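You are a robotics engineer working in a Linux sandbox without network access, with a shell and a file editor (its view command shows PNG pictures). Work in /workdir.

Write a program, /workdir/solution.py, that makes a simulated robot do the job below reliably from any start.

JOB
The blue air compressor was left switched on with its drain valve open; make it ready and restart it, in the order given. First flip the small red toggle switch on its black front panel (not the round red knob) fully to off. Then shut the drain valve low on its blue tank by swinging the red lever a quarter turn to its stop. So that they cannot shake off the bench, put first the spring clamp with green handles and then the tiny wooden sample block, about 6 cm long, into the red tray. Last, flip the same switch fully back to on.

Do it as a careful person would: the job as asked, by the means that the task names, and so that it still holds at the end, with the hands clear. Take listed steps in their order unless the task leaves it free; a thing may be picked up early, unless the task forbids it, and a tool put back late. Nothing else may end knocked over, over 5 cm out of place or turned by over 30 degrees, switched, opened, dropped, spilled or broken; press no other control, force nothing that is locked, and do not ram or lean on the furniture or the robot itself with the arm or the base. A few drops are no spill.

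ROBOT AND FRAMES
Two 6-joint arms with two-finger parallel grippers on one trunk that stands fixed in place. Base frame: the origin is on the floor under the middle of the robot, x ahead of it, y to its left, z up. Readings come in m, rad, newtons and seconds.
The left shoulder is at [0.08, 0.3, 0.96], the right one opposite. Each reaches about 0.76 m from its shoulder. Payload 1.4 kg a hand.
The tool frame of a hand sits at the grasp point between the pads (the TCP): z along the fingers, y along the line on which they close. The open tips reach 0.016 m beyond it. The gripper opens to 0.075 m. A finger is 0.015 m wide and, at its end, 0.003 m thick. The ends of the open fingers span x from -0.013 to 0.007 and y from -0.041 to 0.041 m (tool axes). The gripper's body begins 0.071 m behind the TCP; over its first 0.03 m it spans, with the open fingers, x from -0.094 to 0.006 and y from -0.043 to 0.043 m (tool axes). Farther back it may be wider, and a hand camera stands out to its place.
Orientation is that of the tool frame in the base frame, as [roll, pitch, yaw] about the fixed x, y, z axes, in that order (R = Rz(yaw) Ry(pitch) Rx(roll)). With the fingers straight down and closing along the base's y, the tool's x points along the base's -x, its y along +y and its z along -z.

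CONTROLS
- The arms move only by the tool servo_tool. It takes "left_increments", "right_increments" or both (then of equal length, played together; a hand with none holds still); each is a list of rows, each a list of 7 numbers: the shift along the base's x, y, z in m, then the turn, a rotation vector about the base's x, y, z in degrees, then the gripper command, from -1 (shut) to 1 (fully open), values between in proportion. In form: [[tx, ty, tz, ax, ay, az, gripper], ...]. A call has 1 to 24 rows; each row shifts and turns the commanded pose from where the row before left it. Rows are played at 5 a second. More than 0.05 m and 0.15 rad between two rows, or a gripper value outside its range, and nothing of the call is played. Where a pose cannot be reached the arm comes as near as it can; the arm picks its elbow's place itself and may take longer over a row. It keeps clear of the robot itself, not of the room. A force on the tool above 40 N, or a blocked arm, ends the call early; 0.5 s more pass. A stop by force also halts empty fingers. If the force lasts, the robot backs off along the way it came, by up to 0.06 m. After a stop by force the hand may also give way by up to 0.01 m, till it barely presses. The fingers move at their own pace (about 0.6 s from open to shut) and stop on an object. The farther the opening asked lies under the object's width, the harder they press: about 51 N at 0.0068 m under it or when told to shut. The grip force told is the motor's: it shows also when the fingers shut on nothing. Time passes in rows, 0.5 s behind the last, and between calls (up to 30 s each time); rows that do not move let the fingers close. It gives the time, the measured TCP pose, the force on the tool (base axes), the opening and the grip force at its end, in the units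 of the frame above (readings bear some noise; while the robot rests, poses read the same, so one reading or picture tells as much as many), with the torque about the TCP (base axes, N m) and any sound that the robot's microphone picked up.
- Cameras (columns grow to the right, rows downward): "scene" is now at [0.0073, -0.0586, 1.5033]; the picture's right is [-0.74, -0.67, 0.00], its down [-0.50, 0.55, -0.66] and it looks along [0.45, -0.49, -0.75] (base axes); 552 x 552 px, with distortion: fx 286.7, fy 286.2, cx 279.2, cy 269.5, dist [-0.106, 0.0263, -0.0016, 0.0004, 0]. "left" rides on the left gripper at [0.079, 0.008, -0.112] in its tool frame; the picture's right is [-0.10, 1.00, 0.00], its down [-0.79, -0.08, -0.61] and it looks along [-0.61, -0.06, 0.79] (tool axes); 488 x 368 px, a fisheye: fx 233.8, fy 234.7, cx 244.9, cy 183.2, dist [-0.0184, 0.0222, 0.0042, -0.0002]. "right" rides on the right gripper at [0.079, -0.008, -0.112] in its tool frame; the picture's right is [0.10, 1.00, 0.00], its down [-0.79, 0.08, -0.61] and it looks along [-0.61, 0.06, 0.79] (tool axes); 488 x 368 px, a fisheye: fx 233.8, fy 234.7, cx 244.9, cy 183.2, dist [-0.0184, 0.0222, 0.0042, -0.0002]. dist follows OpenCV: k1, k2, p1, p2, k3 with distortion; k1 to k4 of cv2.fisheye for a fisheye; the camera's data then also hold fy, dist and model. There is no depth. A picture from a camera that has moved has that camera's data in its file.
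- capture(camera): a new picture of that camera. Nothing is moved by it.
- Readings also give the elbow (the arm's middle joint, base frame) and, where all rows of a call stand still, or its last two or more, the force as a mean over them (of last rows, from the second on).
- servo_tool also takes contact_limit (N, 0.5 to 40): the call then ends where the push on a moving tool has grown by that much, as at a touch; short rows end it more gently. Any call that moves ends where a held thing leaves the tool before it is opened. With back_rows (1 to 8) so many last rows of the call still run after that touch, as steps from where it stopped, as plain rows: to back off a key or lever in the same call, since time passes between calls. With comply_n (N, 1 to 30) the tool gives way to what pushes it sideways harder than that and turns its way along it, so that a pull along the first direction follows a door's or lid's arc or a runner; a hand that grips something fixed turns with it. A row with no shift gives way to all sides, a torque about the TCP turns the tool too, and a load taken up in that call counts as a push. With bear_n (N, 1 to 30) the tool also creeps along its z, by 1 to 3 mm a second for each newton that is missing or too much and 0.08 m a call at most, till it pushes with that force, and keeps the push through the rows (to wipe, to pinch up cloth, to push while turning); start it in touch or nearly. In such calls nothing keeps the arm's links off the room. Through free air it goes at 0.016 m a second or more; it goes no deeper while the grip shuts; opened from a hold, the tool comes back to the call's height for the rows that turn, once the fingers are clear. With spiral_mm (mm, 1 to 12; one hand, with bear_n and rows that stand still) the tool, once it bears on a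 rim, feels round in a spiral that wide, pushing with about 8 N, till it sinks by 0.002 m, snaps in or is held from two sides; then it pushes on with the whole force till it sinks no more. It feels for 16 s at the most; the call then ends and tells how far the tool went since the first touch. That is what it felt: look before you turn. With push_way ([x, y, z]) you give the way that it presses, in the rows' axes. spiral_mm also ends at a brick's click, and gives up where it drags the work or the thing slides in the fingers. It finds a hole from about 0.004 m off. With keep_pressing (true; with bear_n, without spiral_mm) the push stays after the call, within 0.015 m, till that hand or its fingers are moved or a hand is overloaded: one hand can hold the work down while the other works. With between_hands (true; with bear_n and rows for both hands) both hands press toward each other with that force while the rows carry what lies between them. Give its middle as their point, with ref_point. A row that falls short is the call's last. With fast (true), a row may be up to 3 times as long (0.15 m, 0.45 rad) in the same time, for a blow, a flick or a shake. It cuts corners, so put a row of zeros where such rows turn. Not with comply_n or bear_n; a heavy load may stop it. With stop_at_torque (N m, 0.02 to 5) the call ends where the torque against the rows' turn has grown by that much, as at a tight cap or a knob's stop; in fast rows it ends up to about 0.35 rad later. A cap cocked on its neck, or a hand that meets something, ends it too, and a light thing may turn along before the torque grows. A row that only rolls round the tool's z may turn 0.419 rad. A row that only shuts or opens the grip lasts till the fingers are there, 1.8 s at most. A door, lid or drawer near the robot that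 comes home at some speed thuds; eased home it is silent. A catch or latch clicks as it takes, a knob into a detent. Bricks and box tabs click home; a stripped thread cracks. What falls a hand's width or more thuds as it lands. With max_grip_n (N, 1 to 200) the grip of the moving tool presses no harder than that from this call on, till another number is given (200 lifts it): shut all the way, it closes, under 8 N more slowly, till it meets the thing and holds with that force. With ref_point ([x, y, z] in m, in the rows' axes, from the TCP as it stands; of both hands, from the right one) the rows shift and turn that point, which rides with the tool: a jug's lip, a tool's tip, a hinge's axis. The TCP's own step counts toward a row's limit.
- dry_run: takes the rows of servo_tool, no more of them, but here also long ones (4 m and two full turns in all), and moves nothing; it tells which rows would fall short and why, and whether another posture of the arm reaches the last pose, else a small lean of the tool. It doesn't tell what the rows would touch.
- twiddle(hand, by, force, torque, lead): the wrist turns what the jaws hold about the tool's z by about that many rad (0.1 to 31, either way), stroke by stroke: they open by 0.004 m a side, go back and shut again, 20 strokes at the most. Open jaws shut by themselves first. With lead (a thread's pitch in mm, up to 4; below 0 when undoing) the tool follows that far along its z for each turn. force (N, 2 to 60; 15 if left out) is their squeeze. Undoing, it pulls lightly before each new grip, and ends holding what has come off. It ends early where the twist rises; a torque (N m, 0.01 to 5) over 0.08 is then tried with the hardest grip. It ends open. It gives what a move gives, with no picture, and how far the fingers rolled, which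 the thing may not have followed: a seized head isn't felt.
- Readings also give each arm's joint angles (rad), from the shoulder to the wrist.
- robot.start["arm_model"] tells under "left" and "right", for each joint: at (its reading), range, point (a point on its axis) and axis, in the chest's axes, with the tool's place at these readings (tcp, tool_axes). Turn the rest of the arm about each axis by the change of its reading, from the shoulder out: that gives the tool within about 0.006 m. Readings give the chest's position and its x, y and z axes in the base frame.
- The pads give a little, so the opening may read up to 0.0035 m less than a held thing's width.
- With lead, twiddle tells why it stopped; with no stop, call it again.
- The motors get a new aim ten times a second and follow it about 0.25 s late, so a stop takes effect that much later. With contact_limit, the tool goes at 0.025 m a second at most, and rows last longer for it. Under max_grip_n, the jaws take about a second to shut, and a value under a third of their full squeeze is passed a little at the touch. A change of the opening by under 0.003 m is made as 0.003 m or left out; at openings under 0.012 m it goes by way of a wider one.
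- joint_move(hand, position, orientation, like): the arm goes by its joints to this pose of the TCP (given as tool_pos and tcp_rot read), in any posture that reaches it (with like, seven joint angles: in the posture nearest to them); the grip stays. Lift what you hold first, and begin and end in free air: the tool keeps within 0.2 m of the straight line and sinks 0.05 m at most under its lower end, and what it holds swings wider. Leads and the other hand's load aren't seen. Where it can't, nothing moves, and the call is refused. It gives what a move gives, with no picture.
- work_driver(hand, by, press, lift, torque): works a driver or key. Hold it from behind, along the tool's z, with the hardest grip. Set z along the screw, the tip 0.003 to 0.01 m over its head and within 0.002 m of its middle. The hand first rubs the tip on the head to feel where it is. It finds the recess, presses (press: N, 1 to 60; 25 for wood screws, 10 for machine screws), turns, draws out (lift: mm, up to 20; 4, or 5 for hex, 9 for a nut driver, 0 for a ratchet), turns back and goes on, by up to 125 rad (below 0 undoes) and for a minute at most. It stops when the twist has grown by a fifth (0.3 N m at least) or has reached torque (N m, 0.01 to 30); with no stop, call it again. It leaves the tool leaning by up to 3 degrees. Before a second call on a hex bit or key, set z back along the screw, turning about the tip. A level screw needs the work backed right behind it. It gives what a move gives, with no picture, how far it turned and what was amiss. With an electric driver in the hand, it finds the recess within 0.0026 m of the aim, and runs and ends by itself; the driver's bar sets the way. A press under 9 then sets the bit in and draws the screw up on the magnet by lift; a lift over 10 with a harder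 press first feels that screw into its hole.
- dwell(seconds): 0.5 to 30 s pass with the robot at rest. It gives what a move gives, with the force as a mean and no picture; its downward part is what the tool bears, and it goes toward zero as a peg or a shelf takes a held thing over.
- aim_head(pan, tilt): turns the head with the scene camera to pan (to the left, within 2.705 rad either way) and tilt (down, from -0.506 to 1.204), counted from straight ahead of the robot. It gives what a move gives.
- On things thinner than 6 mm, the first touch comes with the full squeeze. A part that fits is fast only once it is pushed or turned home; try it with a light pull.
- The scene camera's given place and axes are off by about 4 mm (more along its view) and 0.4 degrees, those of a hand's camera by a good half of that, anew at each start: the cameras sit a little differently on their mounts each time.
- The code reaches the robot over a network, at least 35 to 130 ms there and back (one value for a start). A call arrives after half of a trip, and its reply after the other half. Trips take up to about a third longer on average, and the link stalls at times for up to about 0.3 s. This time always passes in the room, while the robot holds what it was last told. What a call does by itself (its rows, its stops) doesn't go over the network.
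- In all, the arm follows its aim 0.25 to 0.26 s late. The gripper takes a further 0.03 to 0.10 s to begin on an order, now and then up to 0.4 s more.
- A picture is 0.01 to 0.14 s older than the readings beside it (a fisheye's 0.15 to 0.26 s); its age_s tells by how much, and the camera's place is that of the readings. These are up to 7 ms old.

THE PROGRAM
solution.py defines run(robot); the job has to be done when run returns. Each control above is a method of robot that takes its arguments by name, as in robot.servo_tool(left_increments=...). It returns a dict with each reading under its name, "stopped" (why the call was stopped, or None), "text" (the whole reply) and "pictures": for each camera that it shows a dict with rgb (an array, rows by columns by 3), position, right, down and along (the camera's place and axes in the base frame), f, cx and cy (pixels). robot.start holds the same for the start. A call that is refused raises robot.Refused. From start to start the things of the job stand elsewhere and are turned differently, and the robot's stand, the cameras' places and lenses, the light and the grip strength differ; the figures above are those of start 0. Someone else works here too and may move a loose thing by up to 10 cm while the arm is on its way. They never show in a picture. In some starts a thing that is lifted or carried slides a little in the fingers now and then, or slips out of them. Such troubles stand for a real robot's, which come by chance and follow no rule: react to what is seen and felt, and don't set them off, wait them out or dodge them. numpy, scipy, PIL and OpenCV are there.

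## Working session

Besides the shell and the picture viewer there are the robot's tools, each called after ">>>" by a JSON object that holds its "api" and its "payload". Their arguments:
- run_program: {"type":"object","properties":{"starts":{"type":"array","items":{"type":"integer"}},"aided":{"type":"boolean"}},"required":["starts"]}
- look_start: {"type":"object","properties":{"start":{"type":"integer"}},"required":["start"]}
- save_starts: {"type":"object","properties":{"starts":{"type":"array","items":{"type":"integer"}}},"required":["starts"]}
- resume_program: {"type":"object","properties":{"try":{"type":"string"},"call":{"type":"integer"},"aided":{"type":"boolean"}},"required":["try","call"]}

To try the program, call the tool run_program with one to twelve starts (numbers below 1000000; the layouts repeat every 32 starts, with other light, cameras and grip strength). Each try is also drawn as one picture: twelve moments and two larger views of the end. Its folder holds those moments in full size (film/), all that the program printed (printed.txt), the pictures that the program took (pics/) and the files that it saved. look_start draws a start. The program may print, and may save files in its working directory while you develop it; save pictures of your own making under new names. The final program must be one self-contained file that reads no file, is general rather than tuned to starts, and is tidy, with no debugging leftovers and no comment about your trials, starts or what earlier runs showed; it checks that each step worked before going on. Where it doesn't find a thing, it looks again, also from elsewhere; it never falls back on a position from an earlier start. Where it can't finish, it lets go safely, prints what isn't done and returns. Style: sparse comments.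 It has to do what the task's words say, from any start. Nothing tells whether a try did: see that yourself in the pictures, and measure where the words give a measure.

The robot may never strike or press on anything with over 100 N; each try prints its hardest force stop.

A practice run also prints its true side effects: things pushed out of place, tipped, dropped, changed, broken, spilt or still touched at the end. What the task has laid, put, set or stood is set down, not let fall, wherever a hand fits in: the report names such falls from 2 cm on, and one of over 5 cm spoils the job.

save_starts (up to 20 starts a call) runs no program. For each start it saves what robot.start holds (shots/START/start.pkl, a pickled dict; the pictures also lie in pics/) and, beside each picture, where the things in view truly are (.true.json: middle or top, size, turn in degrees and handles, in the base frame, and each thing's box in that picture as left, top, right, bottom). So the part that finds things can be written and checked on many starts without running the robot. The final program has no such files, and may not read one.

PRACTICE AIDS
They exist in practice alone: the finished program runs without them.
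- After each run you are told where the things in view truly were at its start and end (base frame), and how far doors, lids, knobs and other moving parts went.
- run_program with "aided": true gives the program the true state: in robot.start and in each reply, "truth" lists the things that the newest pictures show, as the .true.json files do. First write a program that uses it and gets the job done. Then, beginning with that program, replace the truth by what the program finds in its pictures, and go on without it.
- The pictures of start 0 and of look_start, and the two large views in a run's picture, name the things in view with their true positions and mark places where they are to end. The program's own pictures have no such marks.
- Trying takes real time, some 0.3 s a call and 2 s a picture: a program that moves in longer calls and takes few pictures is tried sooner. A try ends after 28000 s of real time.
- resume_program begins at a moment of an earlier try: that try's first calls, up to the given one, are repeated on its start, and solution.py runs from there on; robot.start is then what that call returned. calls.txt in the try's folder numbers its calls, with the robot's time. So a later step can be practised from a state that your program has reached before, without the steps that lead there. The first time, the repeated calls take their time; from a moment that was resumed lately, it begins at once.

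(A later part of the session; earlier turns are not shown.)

```bash
cd /workdir && cat dev/parts/40_room* dev/parts/50_arm*
```

```text
# Clearance: a hand is a cloud of points, a thing on the bench a few boxes (x, y, z ranges in its own frame).

PADDLE_BOX = ((-0.025, 0.0), (-0.097, -0.083), (0.164, 0.192))
LEVER_BOX = ((-0.012, 0.03), (-0.105, -0.05), (0.04, 0.096))
BOXES = {
    'compressor': [((0.0, 0.15), (-0.128, 0.128), (0.152, 0.37)), ((-0.012, 0.0), (-0.082, 0.082), (0.22, 0.262)),
                   ((-0.022, 0.0), (-0.02, 0.02), (0.158, 0.198)), ((-0.03, 0.0), (0.08, 0.12), (0.15, 0.2)),
                   ((0.015, 0.145), (-0.172, 0.172), (0.0, 0.16)), ((0.006, 0.15), (-0.132, -0.104), (0.0, 0.028)),
                   PADDLE_BOX, LEVER_BOX],
    'tray': [((-0.124, 0.124), sorted((s * 0.081, s * 0.089)), (0.0, TRAY_TOP)) for s in (-1, 1)] +
            [(sorted((s * 0.115, s * 0.124)), (-0.089, 0.089), (0.0, TRAY_TOP)) for s in (-1, 1)],
    'timber': [((-0.08, 0.08), (-0.019, 0.019), (0.0, 0.089))],
    'clamp': [((-0.02, 0.062), (-0.024, 0.024), (0.0, 0.02)), ((-0.055, -0.02), (-0.034, 0.034), (0.0, 0.02)),
              ((-0.087, -0.055), (-0.044, 0.044), (0.0, 0.02))],
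    'block': [((-0.03, 0.03), (-0.015, 0.015), (0.0, 0.019))]}
# Unknown things are taken to be low where the work is done, and tall to either side of it.
CLUTTER = 0.06
BOXES['compressor'] += [((-0.6, 0.2), sorted((s * 0.43, s * 1.2)), (0.0, 0.16)) for s in (-1, 1)]
LINK_RADIUS = 0.05
HOVER = 0.1


def lattice(corners, step=0.025):
    """Points over the faces of the box around these corners."""
    low, high = corners.min(0), corners.max(0)
    points = box(*(np.linspace(a, b, int((b - a) / step) + 2) for a, b in zip(low, high)))
    return points[(np.isclose(points, low) | np.isclose(points, high)).any(1)]


def pieces(x, y, z, step=0.04):
    """A box cut up so that a fisheye hardly bends the edges of a piece."""
    xs, ys = (np.linspace(a, b, int((b - a) / step) + 2) for a, b in (x, y))
    return [box(xs[i:i + 2], ys[j:j + 2], z) for i in range(len(xs) - 1) for j in range(len(ys) - 1)]


def hand_points(opening):
    """The points of the fingers, and those of the rest of the hand."""
    finger, _, *rest = hand_parts(opening)
    stations = finger.reshape(4, 4, 3)
    rings = np.vstack([np.linspace(a, b, 4, endpoint=False) for a, b in zip(stations[:2], stations[1:])])
    finger = np.vstack([rings.reshape(-1, 3), (rings[:, 1] + rings[:, 3]) / 2])
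    return np.vstack([finger, finger * [1, -1, 1]]), np.vstack([lattice(part) for part in rest])


def box_distances(points, name, pose, without=()):
    """For each box of a thing: its ranges, and how far the points lie outside it."""
    x, y, z = np.moveaxis(((points - [*pose[:2], BENCH]) @ rot(2, pose[2])).astype(np.float32), -1, 0)
    for ranges in BOXES[name]:
        if ranges not in without:
            dx, dy, dz = (np.maximum(low - v, v - high) for v, (low, high) in zip((x, y, z), ranges))
            outside = np.sqrt(np.maximum(dx, 0) ** 2 + np.maximum(dy, 0) ** 2 + np.maximum(dz, 0) ** 2)
            yield ranges, outside + np.minimum(np.maximum(np.maximum(dx, dy), dz), 0)


def distance(points, poses, without=()):
    """From each point to the nearest box of the things at these poses."""
    nearest = np.full(points.shape[:-1], 1.0, np.float32)
    for name, pose in poses.items():
        if name not in without:
            for _, outside in box_distances(points, name, pose, without):
                nearest = np.minimum(nearest, outside)
    return nearest


def clearance(points, shape):
    """About how far the nearest of these points lies outside a shape."""
    faces = [ConvexHull(corners).equations for _, corners in shape if np.ptp(corners[:, 2])]
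    return min((points @ planes[:, :3].T + planes[:, 3]).max(1).min() for planes in faces)


def carried(points, p, R):
    return p[..., None, :] + points @ np.swapaxes(R, -1, -2)


def short(value, wanted):
    """By what share a value falls short of what is wanted, squared."""
    return np.maximum(1 - value / wanted, 0) ** 2


class Trouble(Exception):
    """A step cannot be done."""


class Arm:
    """One arm. `read` holds its joint readings; `error`, which the hand camera measures, makes them true."""

    FRICTION = np.array([4, 14, 8, 6, 5, 3]) * 1e-3
    STIFFNESS = np.array([80, 80, 80, 10, 10, 10])
    DOUBT = np.array([12, 15, 20, 45, 35, 35]) * 1e-3

    def __init__(self, robot, side):
        self.robot, self.side, self.sign = robot, side, 1 if side == 'left' else -1
        self.chain = Chain(robot.start['arm_model'][side], np.array(robot.start['chest position']))
        self.error, self.grip = np.zeros(6), 1.0
        self.load, self.origin = [], None  # the parts of a held thing in the tool frame, and where it was taken
        self.note(robot.start)
        self.aim, self.adrift = self.read.copy(), False
        self.drag = np.array([-self.FRICTION, self.FRICTION])  # how far each joint trails its aim, either way
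        view, (p, R) = View(robot.start['pictures'][side]), self.pose()
        self.camera = view.moved(R.T @ (view.p - p), R.T @ view.R)

    def note(self, reply):
        R = Rotation.from_euler('xyz', reply[self.side + '_tcp_rot']).as_matrix()
        self.read = self.chain.ik(np.array(reply[self.side + '_tool_pos']), R)[0]
        self.width, self.reply = reply[self.side + '_width'], reply
        self.force = np.array(reply[self.side + '_ft_force'])  # dev

    @property
    def q(self):
        return self.read + self.error

    def pose(self):
        return self.chain.fk(self.q)

    def solve(self, p, R):
        """Joint angles for poses, and the angle that is left to the nearest joint limit."""
        q, beyond = self.chain.ik(p, R)
        spare = np.minimum(q - self.error - self.chain.low - [0, 0, 0.25, 0, 0, 0], self.chain.high - q + self.error)
        return q, np.where(beyond > 0, -1.0, spare.min(-1))

    def raised(self, q, height):
        """The shoulder alone lifts the hand: nearly straight up, and within reach from any posture."""
        radius = np.linalg.norm((self.chain.fk(q)[0] - self.chain.base)[..., :2], axis=-1) - self.chain.links[0]
        return q - (height / radius)[..., None] * np.eye(6)[1]

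    def gaps(self, q, opening, poses, without=()):
        """Distance of fingers and of the rest to the things' boxes, and the height of the rest over the bench."""
        p, R = self.chain.fk(q)
        fingers, rest = hand_points(opening)
        fingers, rest = carried(np.vstack([fingers, *self.load]), p, R), carried(rest, p, R)
        joints = self.chain.joints(q)
        links = np.stack([joints[..., 1, :] * (1 - t) + joints[..., 2, :] * t for t in (0.0, 0.4, 0.7, 1.0)] +
                         [joints[..., 3, :] + 0.01 * UP], -2)
        return (distance(fingers, poses, without).min(-1),
                np.minimum(distance(rest, poses, without).min(-1), distance(links, poses, without).min(-1) - LINK_RADIUS),
                np.minimum(rest[..., 2].min(-1), links[..., 2].min(-1) - LINK_RADIUS) - BENCH)

    def between(self, knots, step):
        """Joint angles along a path, the TCP going about `step` from one to the next."""
        out = [knots[0]]
        for a, b in zip(knots[:-1], knots[1:]):
            p, R = self.chain.fk(np.linspace(a, b, 9))
            turns = Rotation.from_matrix(R[1:] @ np.swapaxes(R[:-1], 1, 2)).magnitude()
            length = 8 * max(np.linalg.norm(np.diff(p, axis=0), axis=1).max(), 0.3 * turns.max())
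            out += list(np.linspace(a, b, int(length / step) + 2)[1:])
        return np.array(out)

    def play(self, aims, step=0.035, **options):
        """Leads the motors' aim through these readings. False if the robot stopped on the way or cut the aim short."""
        aims = np.clip(aims, self.chain.low + [0.01, 0.01, 0.15, 0.01, 0.01, 0.01], self.chain.high - 0.01)
        p, R = self.chain.fk(self.between([self.aim, *aims], step))
        turns = Rotation.from_matrix(R[1:] @ np.swapaxes(R[:-1], 1, 2)).as_rotvec(degrees=True)
        rows = np.c_[np.diff(p, axis=0), turns, np.full(len(turns), self.grip)]
        for part in np.array_split(rows, (len(rows) + 23) // 24):
            reply = self.robot.servo_tool(**{self.side + '_increments': part.tolist()}, **options)
            self.note(reply)
            if reply['stopped'] or 'out of reach' in reply['text']:
                self.aim, self.adrift = self.read.copy(), True
                trace('STOPPED', reply['stopped'])  # dev
                return False
        self.aim = aims[-1]
        return True

    def off(self, reading):
        """How far the hand is from where it would be at these readings: shift and turn."""
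        p, R = self.chain.fk(np.array([self.read, reading]))
        return np.array([np.linalg.norm(p[0] - p[1]), Rotation.from_matrix(R[0] @ R[1].T).magnitude()])

    def go(self, *path, step=0.035, within=None):
        """Moves through true joint angles, each aimed ahead by what friction holds it back. False if it is blocked."""
        path = np.array(path) - self.error
        for attempt in range(5 if within else 1):
            start, lead, aims = self.read, self.aim - self.read, []
            for a, b in zip([start, *path], path):
                lead = np.select([b - a > 0.002, b - a < -0.002],
                                 [np.maximum(lead, self.drag[1]), np.minimum(lead, self.drag[0])], lead)
                aims += [a + lead, b + lead]
            if not self.play(aims, step):
                return False
            lag, moved = self.aim - self.read, self.read - start
            trace('  go', self.side[0], attempt, np.round((self.chain.fk(self.read)[0] - self.chain.fk(path[-1])[0]) * 1000, 1), '%.1f deg' % (self.off(path[-1])[1] / DEG), 'moved', np.round(moved * 1000), 'lag', np.round(lag * 1000), level=2)  # dev
            if (self.off(self.aim) > (0.04, 0.09)).any():
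                trace('BLOCKED')  # dev
                self.play([self.read])
                self.adrift = True
                return False
            if len(path) == 1 and np.abs(moved).max() < 0.4:
                self.drag += 0.5 * (lag - self.drag) * (np.outer([-1, 1], moved) > 0.003)
            if within and (self.off(path[-1]) < (within, 12 * within)).all():
                break
            path = path[-1:]
        return True

    def press(self, force):
        """Pushes with the fingertips by setting each joint's aim off as far as its stiffness asks."""
        p, R = self.chain.fk(self.read + np.vstack([np.zeros(6), 1e-5 * np.eye(6)]))
        tips = p + R @ TIP
        self.play([self.read + (tips[1:] - tips[0]) / 1e-5 @ force / self.STIFFNESS], step=0.02)

    def recover(self):
        """After a stop the motors' aim is not known; a move by the joints, in free air, sets it anew."""
        if self.adrift:
            keys = {'position': '_tool_pos', 'orientation': '_tcp_rot', 'like': '_joint angles'}
            try:
                reply = self.robot.joint_move(hand=self.side, **{k: self.reply[self.side + v] for k, v in keys.items()})
            except self.robot.Refused:
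                return
            self.aim, self.adrift = self.read.copy(), False
            self.note(reply)

    def close_in(self, q):
        """Goes forward to `q`. What it then lacks in depth is hardly made up, for the tips may be touching."""
        p, R = self.chain.fk(q)
        if not self.go(q, step=0.008):
            return False
        lacking = max((p - self.pose()[0]) @ R[:, 2] - 0.002, 0)
        return lacking < 0.007 and self.go(self.solve(p - lacking * R[:, 2], R)[0], within=0.004)

    def draw_back(self, way):
        p, R = self.pose()
        self.go(self.solve(p - way * R[:, 2], R)[0], step=0.02)

    def set_grip(self, width):
        self.grip = float(np.clip(2 * width / 0.075 - 1, -1, 1))

    def open_to(self, width, **options):
        self.set_grip(width)
        self.play([self.aim], **options)

    def travel(self, goal, poses, within=None):
        """Goes to `goal` over the things on the bench, raising both ends of the way as much as is needed."""
        self.recover()
        start, routes = self.q, []
        for up, down in itertools.product((0.0, 0.05, 0.12, 0.22), repeat=2):
            a, b = self.raised(start, up), self.raised(goal, down)
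            for fold in (0.0, 0.5):
                middle = (a + b) / 2 + fold * np.array([0, -1.0, 0.8, 0, 0, 0])
                knots = [start] + [a] * (up > 0) + [middle] * (fold > 0) + [b] * (down > 0) + [goal]
                if (np.array(knots[1:-1]).reshape(-1, 6) > self.chain.high - 0.03).any():
                    continue
                q = self.between(knots, 0.02)
                fingers, rest, height = self.gaps(q, self.width, poses)
                p, R = self.chain.fk(q)
                tips = carried(np.vstack([TIP, *self.load]), p, R)[..., 2].min(-1) - BENCH
                away = np.minimum(*(np.linalg.norm((p - end)[:, :2], axis=1) for end in p[[0, -1]]))
                gap = np.minimum(np.minimum(fingers, rest), np.where(away > 0.03, np.minimum(tips, height) - CLUTTER, 1))
                routes.append((short(gap, 0.045).sum() + 0.004 * len(q), gap.min() - min(gap[0], gap[-1], 0.02), knots))
        _, margin, knots = min(routes, key=lambda route: route[0] + 100 * (route[1] < -0.008))
        trace(' travel', self.side, len(knots), 'cost %.2f margin %.3f' % (_, margin), level=2)  # dev
        if margin < -0.008:
            raise Trouble('no free way for the %s arm' % self.side)
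        if not self.go(*knots[1:], within=within):
            raise Trouble('the %s arm was stopped on its way' % self.side)

    def views(self, view):
        """A picture of the hand camera as a function that gives its View for any joint angles."""
        view = view.moved(self.camera.p, self.camera.R).without(hand_parts(self.width)[:3] + self.load, 4)

        def at(q):
            p, R = self.chain.fk(q)
            return view.moved(p + R @ view.p, R @ view.R)
        return at

    def look(self):
        """A new picture, as a function that gives its View for any joint error."""
        self.note(self.robot.dwell(seconds=0.5))
        at, read = self.views(View(self.robot.capture(camera=self.side)['pictures'][self.side])), self.read
        return lambda error: at(read + error)

    def measured(self, views, marks):
        """The joint error with which shapes of known place fit a picture best."""
        fits = [refine(lambda x: (views(x), marks), guess, self.error, self.DOUBT, (20, 14, 10, 6, 4, 3))
                for guess in (self.error, align(views, self.error, self.DOUBT, marks))]
        return max(fits, key=lambda x: np.dot(*match(views(x), marks)) - 0.02 * (((x - self.error) / self.DOUBT) ** 2).sum())

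    def vantage(self, q, shape, poses):
        """Joint angles that hover near `q` and bring as much of a shape into sight as can be."""
        (p, R), at = self.chain.fk(q), self.views(self.camera)
        shift, height = np.array(list(itertools.product((-0.03, 0.0, 0.03, 0.06, 0.09), (HOVER, HOVER + 0.03)))).T
        q, spare = self.solve(p + np.outer(shift, R[:, 0] * [1, 1, 0]) / np.hypot(*R[:2, 0]), R)
        q = self.raised(q, height)
        fingers, rest, height_of_rest = self.gaps(q, 0.075, poses)
        sight = [np.mean([match(view.moved(view.p + [*off, 0], view.R), shape)[1] for off in grid(0.02, 0.02)[::2]])
                 for view in map(at, q)]
        cost = 2 * height + np.abs(shift) / 2 + 2 * short(np.minimum(fingers, rest), 0.035) + (spare < 0.04) * 10
        return q[(cost + short(height_of_rest, CLUTTER) - sight).argmin()]

    def lookout(self, place, poses):
        """The cost and the joint angles for seeing all round a place from as steeply above as can be."""
        heading = np.arctan2(*(place - self.chain.base[:2])[::-1])
        slant, yaw, pitch, roll = DEG * np.array(list(itertools.product(
            range(0, 41, 10), range(-40, 41, 20), range(30, 91, 10), range(-110, 111, 55)))).T
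        R = tool_rot(heading + yaw, pitch, roll)
        p = np.r_[place, BENCH] + 0.27 * (rot(2, heading) @ rot(1, -slant))[..., 2] - R @ self.camera.p
        q, spare = self.solve(p, R)
        view, around = self.camera.without(hand_parts(self.width)[:3], 4), grid(0.13, 0.065) + place
        hidden = sample(view.hidden.astype(np.float32), view.project((np.c_[around, np.full(25, BENCH)] - p[:, None]) @ R), 1.0)
        cost = 3 * hidden.mean(1) + slant + 0.1 * np.abs(q - self.q).max(1) + 10 * (spare < 0.05)
        best = np.argsort(cost)[:80]
        cost = cost[best] + 10 * short(np.min(self.gaps(q[best], self.width, poses), 0), 0.04)
        return cost.min(), q[best[cost.argmin()]]

    def hidden_in(self, view):
        joints = self.chain.joints(self.q)
        cube = box(*[(-0.034, 0.034)] * 3) @ rot(2, self.q[0]).T
        links = np.vstack([np.linspace(a, b, 6) for a, b in zip(joints[:-1], joints[1:])])[:, None] + cube
        parts = [*links, *(carried(part, *self.pose()) for part in hand_parts(self.width))]
        return view.without([part for part in parts if ((part - view.p) @ view.R[:, 2]).min() > 0.05], 4)
```

```bash
cd /workdir && cat dev/parts/60_world* dev/parts/70_controls*
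```

```text
class World:
    """What is known of the bench: poses (x, y, yaw) of its things and the angles of switch and lever."""

    def __init__(self, robot):
        self.robot, self.arms = robot, [Arm(robot, side) for side in ('left', 'right')]
        self.poses, self.forms, self.angles = {}, {}, np.array([SWITCH_THROW, np.pi / 2])
        self.refuted = []  # places where the head camera saw a thing and the hand camera did not
        self.failed = {name: [] for name in FORMS}  # poses at which a thing did not come to lie flat
        self.mended = dict.fromkeys(FORMS, 0)  # how often a thing in the tray was to be taken up again
        self.handled, self.laid, self.setbacks = set(), set(), 0
        self.edge, self.timber_score = -1.0, 0.66
        self.eye = self.without_arms(View(robot.start['pictures']['scene']))
        self.centre = self.eye.onto_level(self.eye.p + self.eye.R[:, 2], BENCH)

    def rest(self, arm):
        """A posture high up and off to the side of the work."""
        dx, dy = self.centre - arm.chain.base[:2]
        return np.array([np.clip(np.arctan2(dy, dx) + arm.sign * 70 * DEG, -1.6, 1.6), -0.5, 1.75, 0.55, 0, 0])

    def wake(self):
        for arm in self.arms:
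            p, R = arm.pose()
            lifted = arm.solve(p + np.linspace(0, max(BENCH + 0.1 - p[2], 0), 3)[1:, None] * UP, R)[0]
            arm.go(*lifted, arm.raised(lifted[-1], 0.12), np.r_[arm.q[0], self.rest(arm)[1:]], self.rest(arm))

    def employ(self, arm):
        """Parks all arms but this one."""
        for other in self.arms:
            if other is not arm and np.abs(other.q - self.rest(other)).max() > 0.25:
                other.travel(self.rest(other), self.poses)

    def overview(self, spot):
        """A picture of the head camera, aimed at a spot on the bench."""
        self.robot.aim_head(pan=float(np.arctan2(spot[1], spot[0])),
                            tilt=float(min(np.arctan2(self.eye.p[2] - BENCH, np.hypot(*spot)), 1.2)))
        self.robot.dwell(seconds=0.5)
        return self.without_arms(View(self.robot.capture(camera='scene')['pictures']['scene']))

    def without_arms(self, view):
        for arm in self.arms:
            view = arm.hidden_in(view)
        return view

    def survey(self):
        """Finds compressor and tray with the head camera, and the timber that stands in the way."""
        first = self.centre
        for turn in (0.0, 0.3, -0.3, 0.7, -0.7, 1.2, -1.2):
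            self.centre = rot(2, turn)[:2, :2] @ first
            self.employ(None)
            pose = find_compressor(self.overview(self.centre), compressor_shape(*self.angles))
            if pose is None:
                continue
            self.poses['compressor'], self.centre = pose, placed(np.array([-0.26, -0.03, 0]), pose)[:2]
            self.employ(None)
            view = self.overview(rot(2, turn / 2)[:2, :2] @ self.centre)
            if self.get_bearings(view):
                self.mind_timber(self.eye)
                for name in FORMS:
                    self.spot(view, self.looks_of(name), 0.62)
                return
        raise Trouble('compressor and tray were not found')

    def get_bearings(self, view):
        """Places compressor, bench edge, tray and timber by a picture of the head camera. False if it shows no tray."""
        shape, old = compressor_shape(*self.angles), self.poses['compressor']
        self.shift_to(refine(lambda x: (view, at_pose(shape, x)), old, old, (0.02, 0.02, 0.05)))
        self.edge = bench_edge(view, self.poses['compressor'])
        if not self.spot(view, [TRAY], 0.6):
            return False
        self.mind_timber(view)
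        return True

    def shift_to(self, compressor):
        """The things keep their places to the compressor when a camera sees that a little elsewhere."""
        shift = (compressor - self.poses['compressor']) * [1, 1, 0]
        self.poses = {name: pose + shift for name, pose in self.poses.items()} | {'compressor': compressor}

    def mind_timber(self, view):
        if self.timber_score < 0.8:
            self.timber_score = self.spot(view, [TIMBER], self.timber_score) or self.timber_score

    def looks_of(self, name):
        return FORMS[name] if name in self.handled else FORMS[name][:1]

    def keep(self, thing, pose):
        if thing is TRAY and 'tray' in self.poses:
            for name in FORMS.keys() & self.poses:
                if self.in_tray(self.poses[name]):
                    self.poses[name] = self.poses[name] + [*(pose - self.poses['tray'])[:2], 0]
        self.forms[thing.name], self.poses[thing.name] = thing, pose
        if thing.name == 'clamp' and 'block' in self.poses and distance(np.r_[self.poses['block'][:2], BENCH], {'clamp': pose}) <= 0:
            del self.poses['block']

    def others(self, *names):
        """The parts of the things on the bench but these."""
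        shapes = {key: thing.shape for key, thing in self.forms.items() if key not in names}
        shapes['compressor'] = [(None, HOUSING), (None, TANK)]
        return [placed(corners, self.poses[key]) for key in shapes.keys() & self.poses for _, corners in shapes[key]]

    def in_tray(self, places, slack=0.0):
        x, y, yaw = self.poses['tray']
        return (np.abs((places[..., :2] - [x, y]) @ rot(2, yaw)[:2, :2]) - slack < TRAY_FLOOR_HALF).all(-1)

    def from_edge(self, places):
        x, y, yaw = self.poses['compressor']
        return (places[..., :2] - [x, y]) @ [np.cos(yaw), np.sin(yaw)] - self.edge

    def floor(self, pose):
        return TRAY_FLOOR * self.in_tray(pose)

    def edges(self, thing, pose):
        """The parts of a thing that it is fitted by, raised if it lies in the tray."""
        lift = self.floor(pose) * UP if thing.grips else 0.0
        return [(channel, corners + lift) for channel, corners in thing.shape[:thing.known_by]]

    def propped(self, thing, pose):
        """Whether a pose is clearly tipped, and such that the thing could rest in it against another."""
        corners = placed(thing.corners(), pose)
        points = np.linspace(corners[:, None], corners[None], 5).reshape(-1, 3)
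        low, high = corners[:, 2].min() - BENCH, corners[:, 2].max() - BENCH
        return (-0.012 < low < TRAY_TOP + 0.012 and high > 0.035 and abs(thing.tip[1]) < 70 * DEG and
                distance(points, self.poses, [thing.name]).min() < 0.015)

    def belief(self, view, thing, pose):
        """The rating of a thing at a pose, without what stands in front of it; 0 where it cannot be."""
        if self.from_edge(pose) < 0:
            return 0.0
        if not thing.grips:
            return rating(view, thing, pose)
        ends = placed(np.vstack([np.vstack([c, c.mean(0)]) for _, c in self.edges(thing, pose)]), pose)
        if thing.tip and not self.propped(thing, pose):
            return 0.0
        sight = (view.p - ends) / np.linalg.norm(view.p - ends, axis=1, keepdims=True)
        rays = ends + np.arange(0, 0.12, 0.004)[:, None, None] * sight
        screens = [placed(piece, self.poses[name]) for name in self.forms.keys() & self.poses.keys() - {thing.name, 'block'}
                   for ranges, outside in box_distances(rays, name, self.poses[name]) if outside.min() < 0
                   for piece in pieces(*ranges)]
        return rating(view.without(screens + self.others(thing.name, 'tray', 'timber', 'block'), 0), thing, pose, self.floor(pose))

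    def spot(self, view, forms, least, not_at=()):
        """Looks for a thing all over the work place. Its rating, or 0 if it is not found."""
        name, found = forms[0].name, [(0.0, 0.0, None, None)]
        beyond = [] if view.fisheye else [placed(box((self.edge - 0.02, self.edge - 0.3), (y, y + 0.1), (0,)),
                                                 self.poses['compressor']) for y in np.arange(-0.5, 0.5, 0.1)]
        areas = [(view.without(beyond + (self.others(name) if name != 'tray' else []), 1), self.centre, 0.36)]
        if forms[0].grips:
            areas.append((view.without(self.others(name, 'tray'), 0), self.poses['tray'][:2], 0.12))
        for rank, thing in enumerate(forms):
            for part, centre, reach in areas:
                for pose in candidates(part, thing, centre, reach, 0.12):
                    pose = fitted(part, self.edges(thing, pose), pose)
                    if all(np.hypot(*(pose - p)[:2]) > 0.03 for p in not_at):
                        score = self.belief(part, thing, pose)
                        far = max(np.hypot(*(pose[:2] - self.centre)) - 0.25, 0)
                        found.append((score - far - 0.1 * (rank > 0) if score > least else 0.0, score, thing, pose))
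            if max(entry[0] for entry in found) > 0.7:
                break
        merit, score, thing, pose = max(found, key=lambda entry: entry[0])
        trace('spot', name, np.round(sorted((f[0] for f in found), reverse=True)[:4], 2), versus(name, pose))  # dev
        if merit > 0:
            self.keep(thing, pose)
            snap(view, [at_pose(thing.shape, pose)], name)  # dev
        return score if merit > 0 else 0.0

    def landmarks(self, arm, views, with_tray):
        """The known things that a hand's picture shows, and the arm's error as measured by them."""
        compressor = at_pose(compressor_shape(*self.angles), self.poses['compressor'])[2:]
        for marks in [at_pose(TRAY.shape, self.poses['tray']) + compressor] * with_tray + [compressor]:
            if match(views(arm.error), marks)[1].sum() > 0.35:
                error = arm.measured(views, marks)
                clear, sight = match(views(error), marks)
                sure = clear @ sight > 1.2 if marks is compressor else clear[0] > 0.75 and sight[0] > 0.3
                if sure and np.abs((error - arm.error) / arm.DOUBT).max() < 3:
                    return marks, error
        return [], arm.error

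    def look_down(self, arm, forms, near, reach=0.13):
        """Looks for a thing with the hand camera, and measures the arm's error by it and by its neighbours."""
        views, name = arm.look(), forms[0].name
        marks, error = self.landmarks(arm, views, name != 'tray')
        searched = views(error).without(self.others(name, 'tray', 'clamp', 'block'), 2)

        def fit(thing, pose, doubt=(0.006, 0.006, 0.06), reach=22 if name == 'tray' else 10, marks=marks, error=error):
            guess, doubt = np.r_[error, pose, thing.tip], np.r_[arm.DOUBT, doubt, (0.3, 0.3, 0.02)[:len(thing.tip)]]
            x = refine(lambda x: (views(x[:6]), at_pose(self.edges(thing.tipped(x[9:]), pose), x[6:9]) + marks),
                       guess, guess, doubt, [r for r in (45, 30, 22, 15, 10, 7, 5, 3, 2) if r <= reach])
            thing, x = thing.tipped(x[9:]), x[:9]
            expected = np.hypot(*(x[6:8] - near[:2])) < 0.025 and abs(wrap(x[8] - near[2], thing.period)) < 0.2
            score = self.belief(views(x[:6]), thing, x[6:]) + 0.15 * expected
            fits.append((score - 0.1 * (thing is not forms[0]) - 0.05 * (not marks), score, thing, x))

        def best():
            return max(fits, key=lambda entry: entry[0])[1:]

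        fits, known = [], self.forms.get(name, forms[0])
        fit(known, near)
        if name == 'tray' and best()[0] < 0.9:
            fit(TRAY, near, marks=[], error=arm.measured(views, at_pose(TRAY.shape, near)))
        if name == 'clamp' and best()[0] < 1:
            fit(known, near, reach=45)
            fit(known, near, reach=22, marks=[], error=arm.error)
        for thing in forms:
            if best()[0] < (1.0 if thing.tip else 0.85):
                for pose in candidates(searched, thing, near[:2], reach, 0.045):
                    fit(thing, pose, (0.05, 0.05, 0.5))
        score, thing, x = best()
        if score < 0.62:
            trace('look', name, 'NOT SEEN %.2f' % score); snap(views(error), [marks] * bool(marks), 'miss')  # dev
            return False
        x[8] = near[2] + wrap(x[8] - near[2], thing.period)
        trace('look', name, arm.side, '%.2f' % score, np.round(np.array(thing.tip) * [57, 57, 1000][:len(thing.tip)]), 'EDGE' * (thing is CLAMP_ON_EDGE), 'marks %d' % len(marks), np.round(x[:6] * 1000), 'dp', np.round((arm.chain.fk(arm.read + x[:6])[0] - arm.chain.fk(arm.read)[0]) * 1000), 'change', np.round((x[6:] - near) * [1000, 1000, 57]), versus(name, x[6:]))  # dev
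        snap(views(x[:6]), [at_pose(self.edges(thing, x[6:]), x[6:]) + marks], name)  # dev
        arm.error = x[:6]
        self.keep(thing, x[6:])
        self.mind_timber(views(arm.error))
        return True

    def look_over(self, name, near):
        """Looks for a thing from above a place, with the hand that gets there best."""
        (cost, q), arm = min(((arm.lookout(near[:2], self.poses), arm) for arm in self.arms), key=lambda o: o[0][0])
        trace('lookout', arm.side, '%.2f' % cost, np.round(q, 2))  # dev
        if cost > 4:
            return False
        self.employ(arm)
        arm.travel(q, self.poses)
        return self.look_down(arm, self.looks_of(name), near, 0.17)

    def confirm(self, name):
        """Looks from above for a thing whose place is in doubt, and strikes that place off if it is not there."""
        if not self.look_over(name, self.poses[name]):
            self.refuted.append(self.poses.pop(name))
        return name in self.poses

    def look_at_panel(self, arm):
        """Measures the arm's error against the compressor, and reads switch and lever."""
        views, guess = arm.look(), np.r_[0.8 * arm.error, self.poses['compressor'], self.angles]
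        doubt = np.r_[arm.DOUBT, 0.006, 0.006, 0.02, 0.4, 0.4]

        def model(x):
            return views(x[:6]), at_pose(compressor_shape(*x[9:]), x[6:9])
        x = refine(model, np.r_[arm.measured(views, model(guess)[1][2:]), guess[6:]], guess, doubt, (12, 8, 6, 4))
        for part, control in enumerate((SWITCH, VALVE)):
            trials = [np.r_[x[:9 + part], angle, x[10 + part:]] for angle in np.linspace(*control.ends, 13)]
            x = max(trials, key=lambda trial: redness(*model(trial), part))
        guess[9:] = x[9:]
        x = refine(model, x, guess, doubt, (5, 4, 3, 2))
        clear, sight = match(*model(x))
        snap(model(x)[0], [model(x)[1]], 'panel')  # dev
        trace('panel', arm.side, np.round(x[:6] * 1000), 'dp', np.round((arm.chain.fk(arm.read + x[:6])[0] - arm.chain.fk(arm.read)[0]) * 1000), 'angles', np.round(x[9:] / DEG, 1), 'true', now('compressor switch'), now('tank drain valve'), np.round(clear, 1), np.round(sight[:2], 1))  # dev
        if clear @ sight < 1.2:
            return np.zeros(2, bool)
        read = (clear[:2] > 0.55) & (sight[:2] > 0.4)
        arm.error, self.angles = x[:6], np.where(read, x[9:], self.angles)
        self.shift_to(x[6:9])
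        return read


# The arms are too soft to push switch or lever over, but they twist well: each is pinched and turned about its axis.

class Control(NamedTuple):
    name: str
    part: int
    ends: tuple
    slack: float  # how near to an end it must be seen
    snaps: bool
    pivot: np.ndarray
    axis: tuple
    points: tuple  # where the handle points at angle 0
    radius: float  # where it is pinched
    size: tuple  # its length and width between the pads
    pad: float  # how far beyond the TCP the pads take it
    lead: float  # how far the jaws may be turned ahead of it
    box: tuple
    pitches: range
    rolls: range


SWITCH = Control('switch', 0, (-SWITCH_THROW, SWITCH_THROW), 12 * DEG, True, SWITCH_PIVOT, (0, 1, 0), (-1, 0, 0),
                 0.016, (0.02, 0.007), 0.008, 27 * DEG, PADDLE_BOX, range(-20, 21, 2), range(-95, -84, 5))
VALVE = Control('valve', 1, (0.0, np.pi / 2), 4 * DEG, False, VALVE_PIVOT, (-1, 0, 0), (0, -1, 0),
                0.019, (0.048, 0.0124), 0.006, 82 * DEG, LEVER_BOX, range(8, 33, 4), range(-112, -69, 6))
STAND_OFF = 0.055


def plan_stroke(world, control, goal, most_lead):
    """The arm, the opening, the turning axis and the poses (p, R) of the best stroke toward `goal`."""
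    pose, angle = world.poses['compressor'], np.clip(world.angles[control.part], *control.ends)
    frame, pivot = rot(2, pose[2]), placed(control.pivot, pose)
    along = frame @ Rotation.from_rotvec(angle * np.array(control.axis)).apply(control.points)
    axis = frame @ control.axis * (1 if goal > np.mean(control.ends) else -1)
    yaw, pitch, roll, swivel = np.array(list(itertools.product(
        range(-35, 26, 5), control.pitches, control.rolls, (0, 1)))).T
    R = frame @ tool_rot(yaw * DEG, pitch * DEG, roll * DEG)
    lead = wrap(np.arctan2(-R[..., 1] @ along, R[..., 1] @ np.cross(axis, along)) - 0.7, np.pi) + 0.7
    askew = np.abs(R[..., 1] @ axis)
    keep = (lead > 0) & (lead < most_lead) & (askew < 0.37)
    dislike = 3 * askew ** 2 + (yaw * DEG) ** 2 + 0.2 * swivel
    R, lead, swivel, dislike = (values[keep, None] for values in (R, lead, swivel, dislike))
    opening = min(0.072, np.dot(control.size, [np.sin(lead.max()), np.cos(lead.max())]) + 0.022)
    turns = np.arange(0, abs(goal - angle) + 0.27, 0.1)
    if control.snaps:  # the squeeze draws the paddle in line with the jaws, and it goes the last bit by itself
        dislike = dislike + 10 * np.maximum(abs(goal - angle) - 0.15 - turns - lead, 0) + turns
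    else:
        dislike = dislike + 3 * (turns[-1] - turns)
    swing = Rotation.from_rotvec(turns[:, None] * axis).as_matrix()
    # The handle can swivel between the pads, which lets the fingers keep their heading.
    heading = apply(np.swapaxes(swing @ R, -1, -2), R[..., 2])
    R = swing @ R @ rot(1, swivel * np.arctan2(heading[..., 0], heading[..., 2]))
    p = pivot + control.radius * swing @ along - R @ [-0.002, 0, control.pad]
    best = (np.inf,)
    for arm in world.arms:
        q, spare = arm.solve(p, R)
        back, spare_back = arm.solve(p - STAND_OFF * R[..., 2], R)
        fine = np.cumprod((spare > 0.03) & (spare_back > 0.03), 1) > 0
        fingers, rest, height = np.minimum(*(arm.gaps(j[fine], opening, world.poses, [control.box]) for j in (q, back)))
        cost = np.full(fine.shape, np.inf)
        cost[fine] = np.where((fingers > 0) & (rest > 0.004) & (height > 0.012), 0, np.inf)
        cost[fine] += 3 * short(rest, 0.025) + 2 * short(height, 0.04) + 2 * short(fingers, 0.006) + short(spare[fine], 0.2)
        cost = np.maximum.accumulate(cost, 1) + dislike
        cost[:, :2] = np.inf
        k, last = np.unravel_index(cost.argmin(), cost.shape)
        if cost[k, last] < best[0]:
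            best = cost[k, last], arm, opening, axis, p[k, :last + 1], R[k, :last + 1]
            note = 'stroke %s %s from %.0f: cost %.2f ypr %s sw %d lead %.0f turn %.0f open %.3f gaps %s' % (control.name, arm.side, angle / DEG, cost[k, last], np.round(Rotation.from_matrix(frame.T @ R[k, 0] @ LEVEL.T).as_euler('ZYX', degrees=True)), swivel[k, 0], lead[k, 0] / DEG, turns[last] / DEG, opening, np.round(np.min(arm.gaps(q[k, :last + 1], opening, world.poses, [control.box]), 1) * 1000))  # dev
    if best[0] == np.inf:
        raise Trouble('the %s is out of reach' % control.name)
    trace(note)  # dev
    return best[1:]


def twist(arm, stroke, axis, limit):
    """Takes a pinched handle through the stroke's joint angles. True if it would not follow."""
    start = arm.read - stroke[0]
    for before, q in zip(stroke, stroke[1:]):
        moved = arm.play([start + q + np.clip(q - before, -1.3 * arm.FRICTION, 1.3 * arm.FRICTION)], step=0.02)
        behind = Rotation.from_matrix(arm.chain.fk(arm.aim)[1] @ arm.chain.fk(arm.read)[1].T).as_rotvec() @ axis
        trace('  twist %.3f' % behind, 'width', arm.width, 'lag', np.round((arm.aim - arm.read) * 1000), arm.force)  # dev
        if behind > limit or not moved:
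            return True
    return False


def set_control(world, control, goal):
    """Turns a control to one of its ends, stroke by stroke, until the hand camera shows it there."""
    twist_limit, most_lead = 0.125, control.lead
    for _ in range(9):
        angle, planned = world.angles[control.part], world.poses['compressor']
        arm, opening, axis, places, axes = plan_stroke(world, control, goal, most_lead)

        def joints(back=0.0):
            p, R = shifted(places, axes, planned, world.poses['compressor'])
            return arm.solve(p - back * R[..., 2], R)[0]

        def inspect():
            for back in (0.0, 0.03, -0.02):
                if back:
                    arm.go(joints(STAND_OFF + back)[0])
                if world.look_at_panel(arm)[control.part]:
                    return world.angles[control.part]
            raise Trouble('the %s cannot be made out' % control.name)

        world.employ(arm)
        arm.set_grip(opening)
        arm.travel(joints(STAND_OFF)[0], world.poses)
        if abs(inspect() - angle) > 0.3:
            if abs(world.angles[control.part] - goal) < control.slack:
                return
            continue
        arm.go(joints(0.028)[0], within=0.002)
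        world.look_at_panel(arm)
        arm.go(joints(0.028)[0], within=0.002)
        if not arm.close_in(joints()[0]):
            arm.draw_back(0.03)
            continue
        arm.open_to(0.0, max_grip_n=200)
        trace('pinched', arm.width, 'force', arm.force)  # dev
        first = arm.pose()[1]
        stalled = arm.width > 0.003 and twist(arm, joints(), axis, twist_limit)
        turned = Rotation.from_matrix(arm.pose()[1] @ first.T).as_rotvec() @ axis
        arm.play([arm.read])
        arm.open_to(min(arm.width + 0.018, opening))
        if control.snaps:
            arm.draw_back(0.006)
            arm.press(4.5 * np.sign(goal) * UP)
            trace('pressed', np.round((arm.aim - arm.read) * 1000), arm.force)  # dev
            arm.play([arm.read])
        arm.draw_back(0.045)
        arm.recover()
        arm.go(joints(STAND_OFF)[0])
        world.angles[control.part] = goal if control.snaps else max(angle - turned, goal)
        if abs(inspect() - goal) < control.slack:
            return
        twist_limit = min(twist_limit + 0.03 * stalled, 0.2)
        most_lead = max(most_lead - 0.15 * control.snaps, 0.15)
    raise Trouble('the %s did not get to its stop' % control.name)
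```

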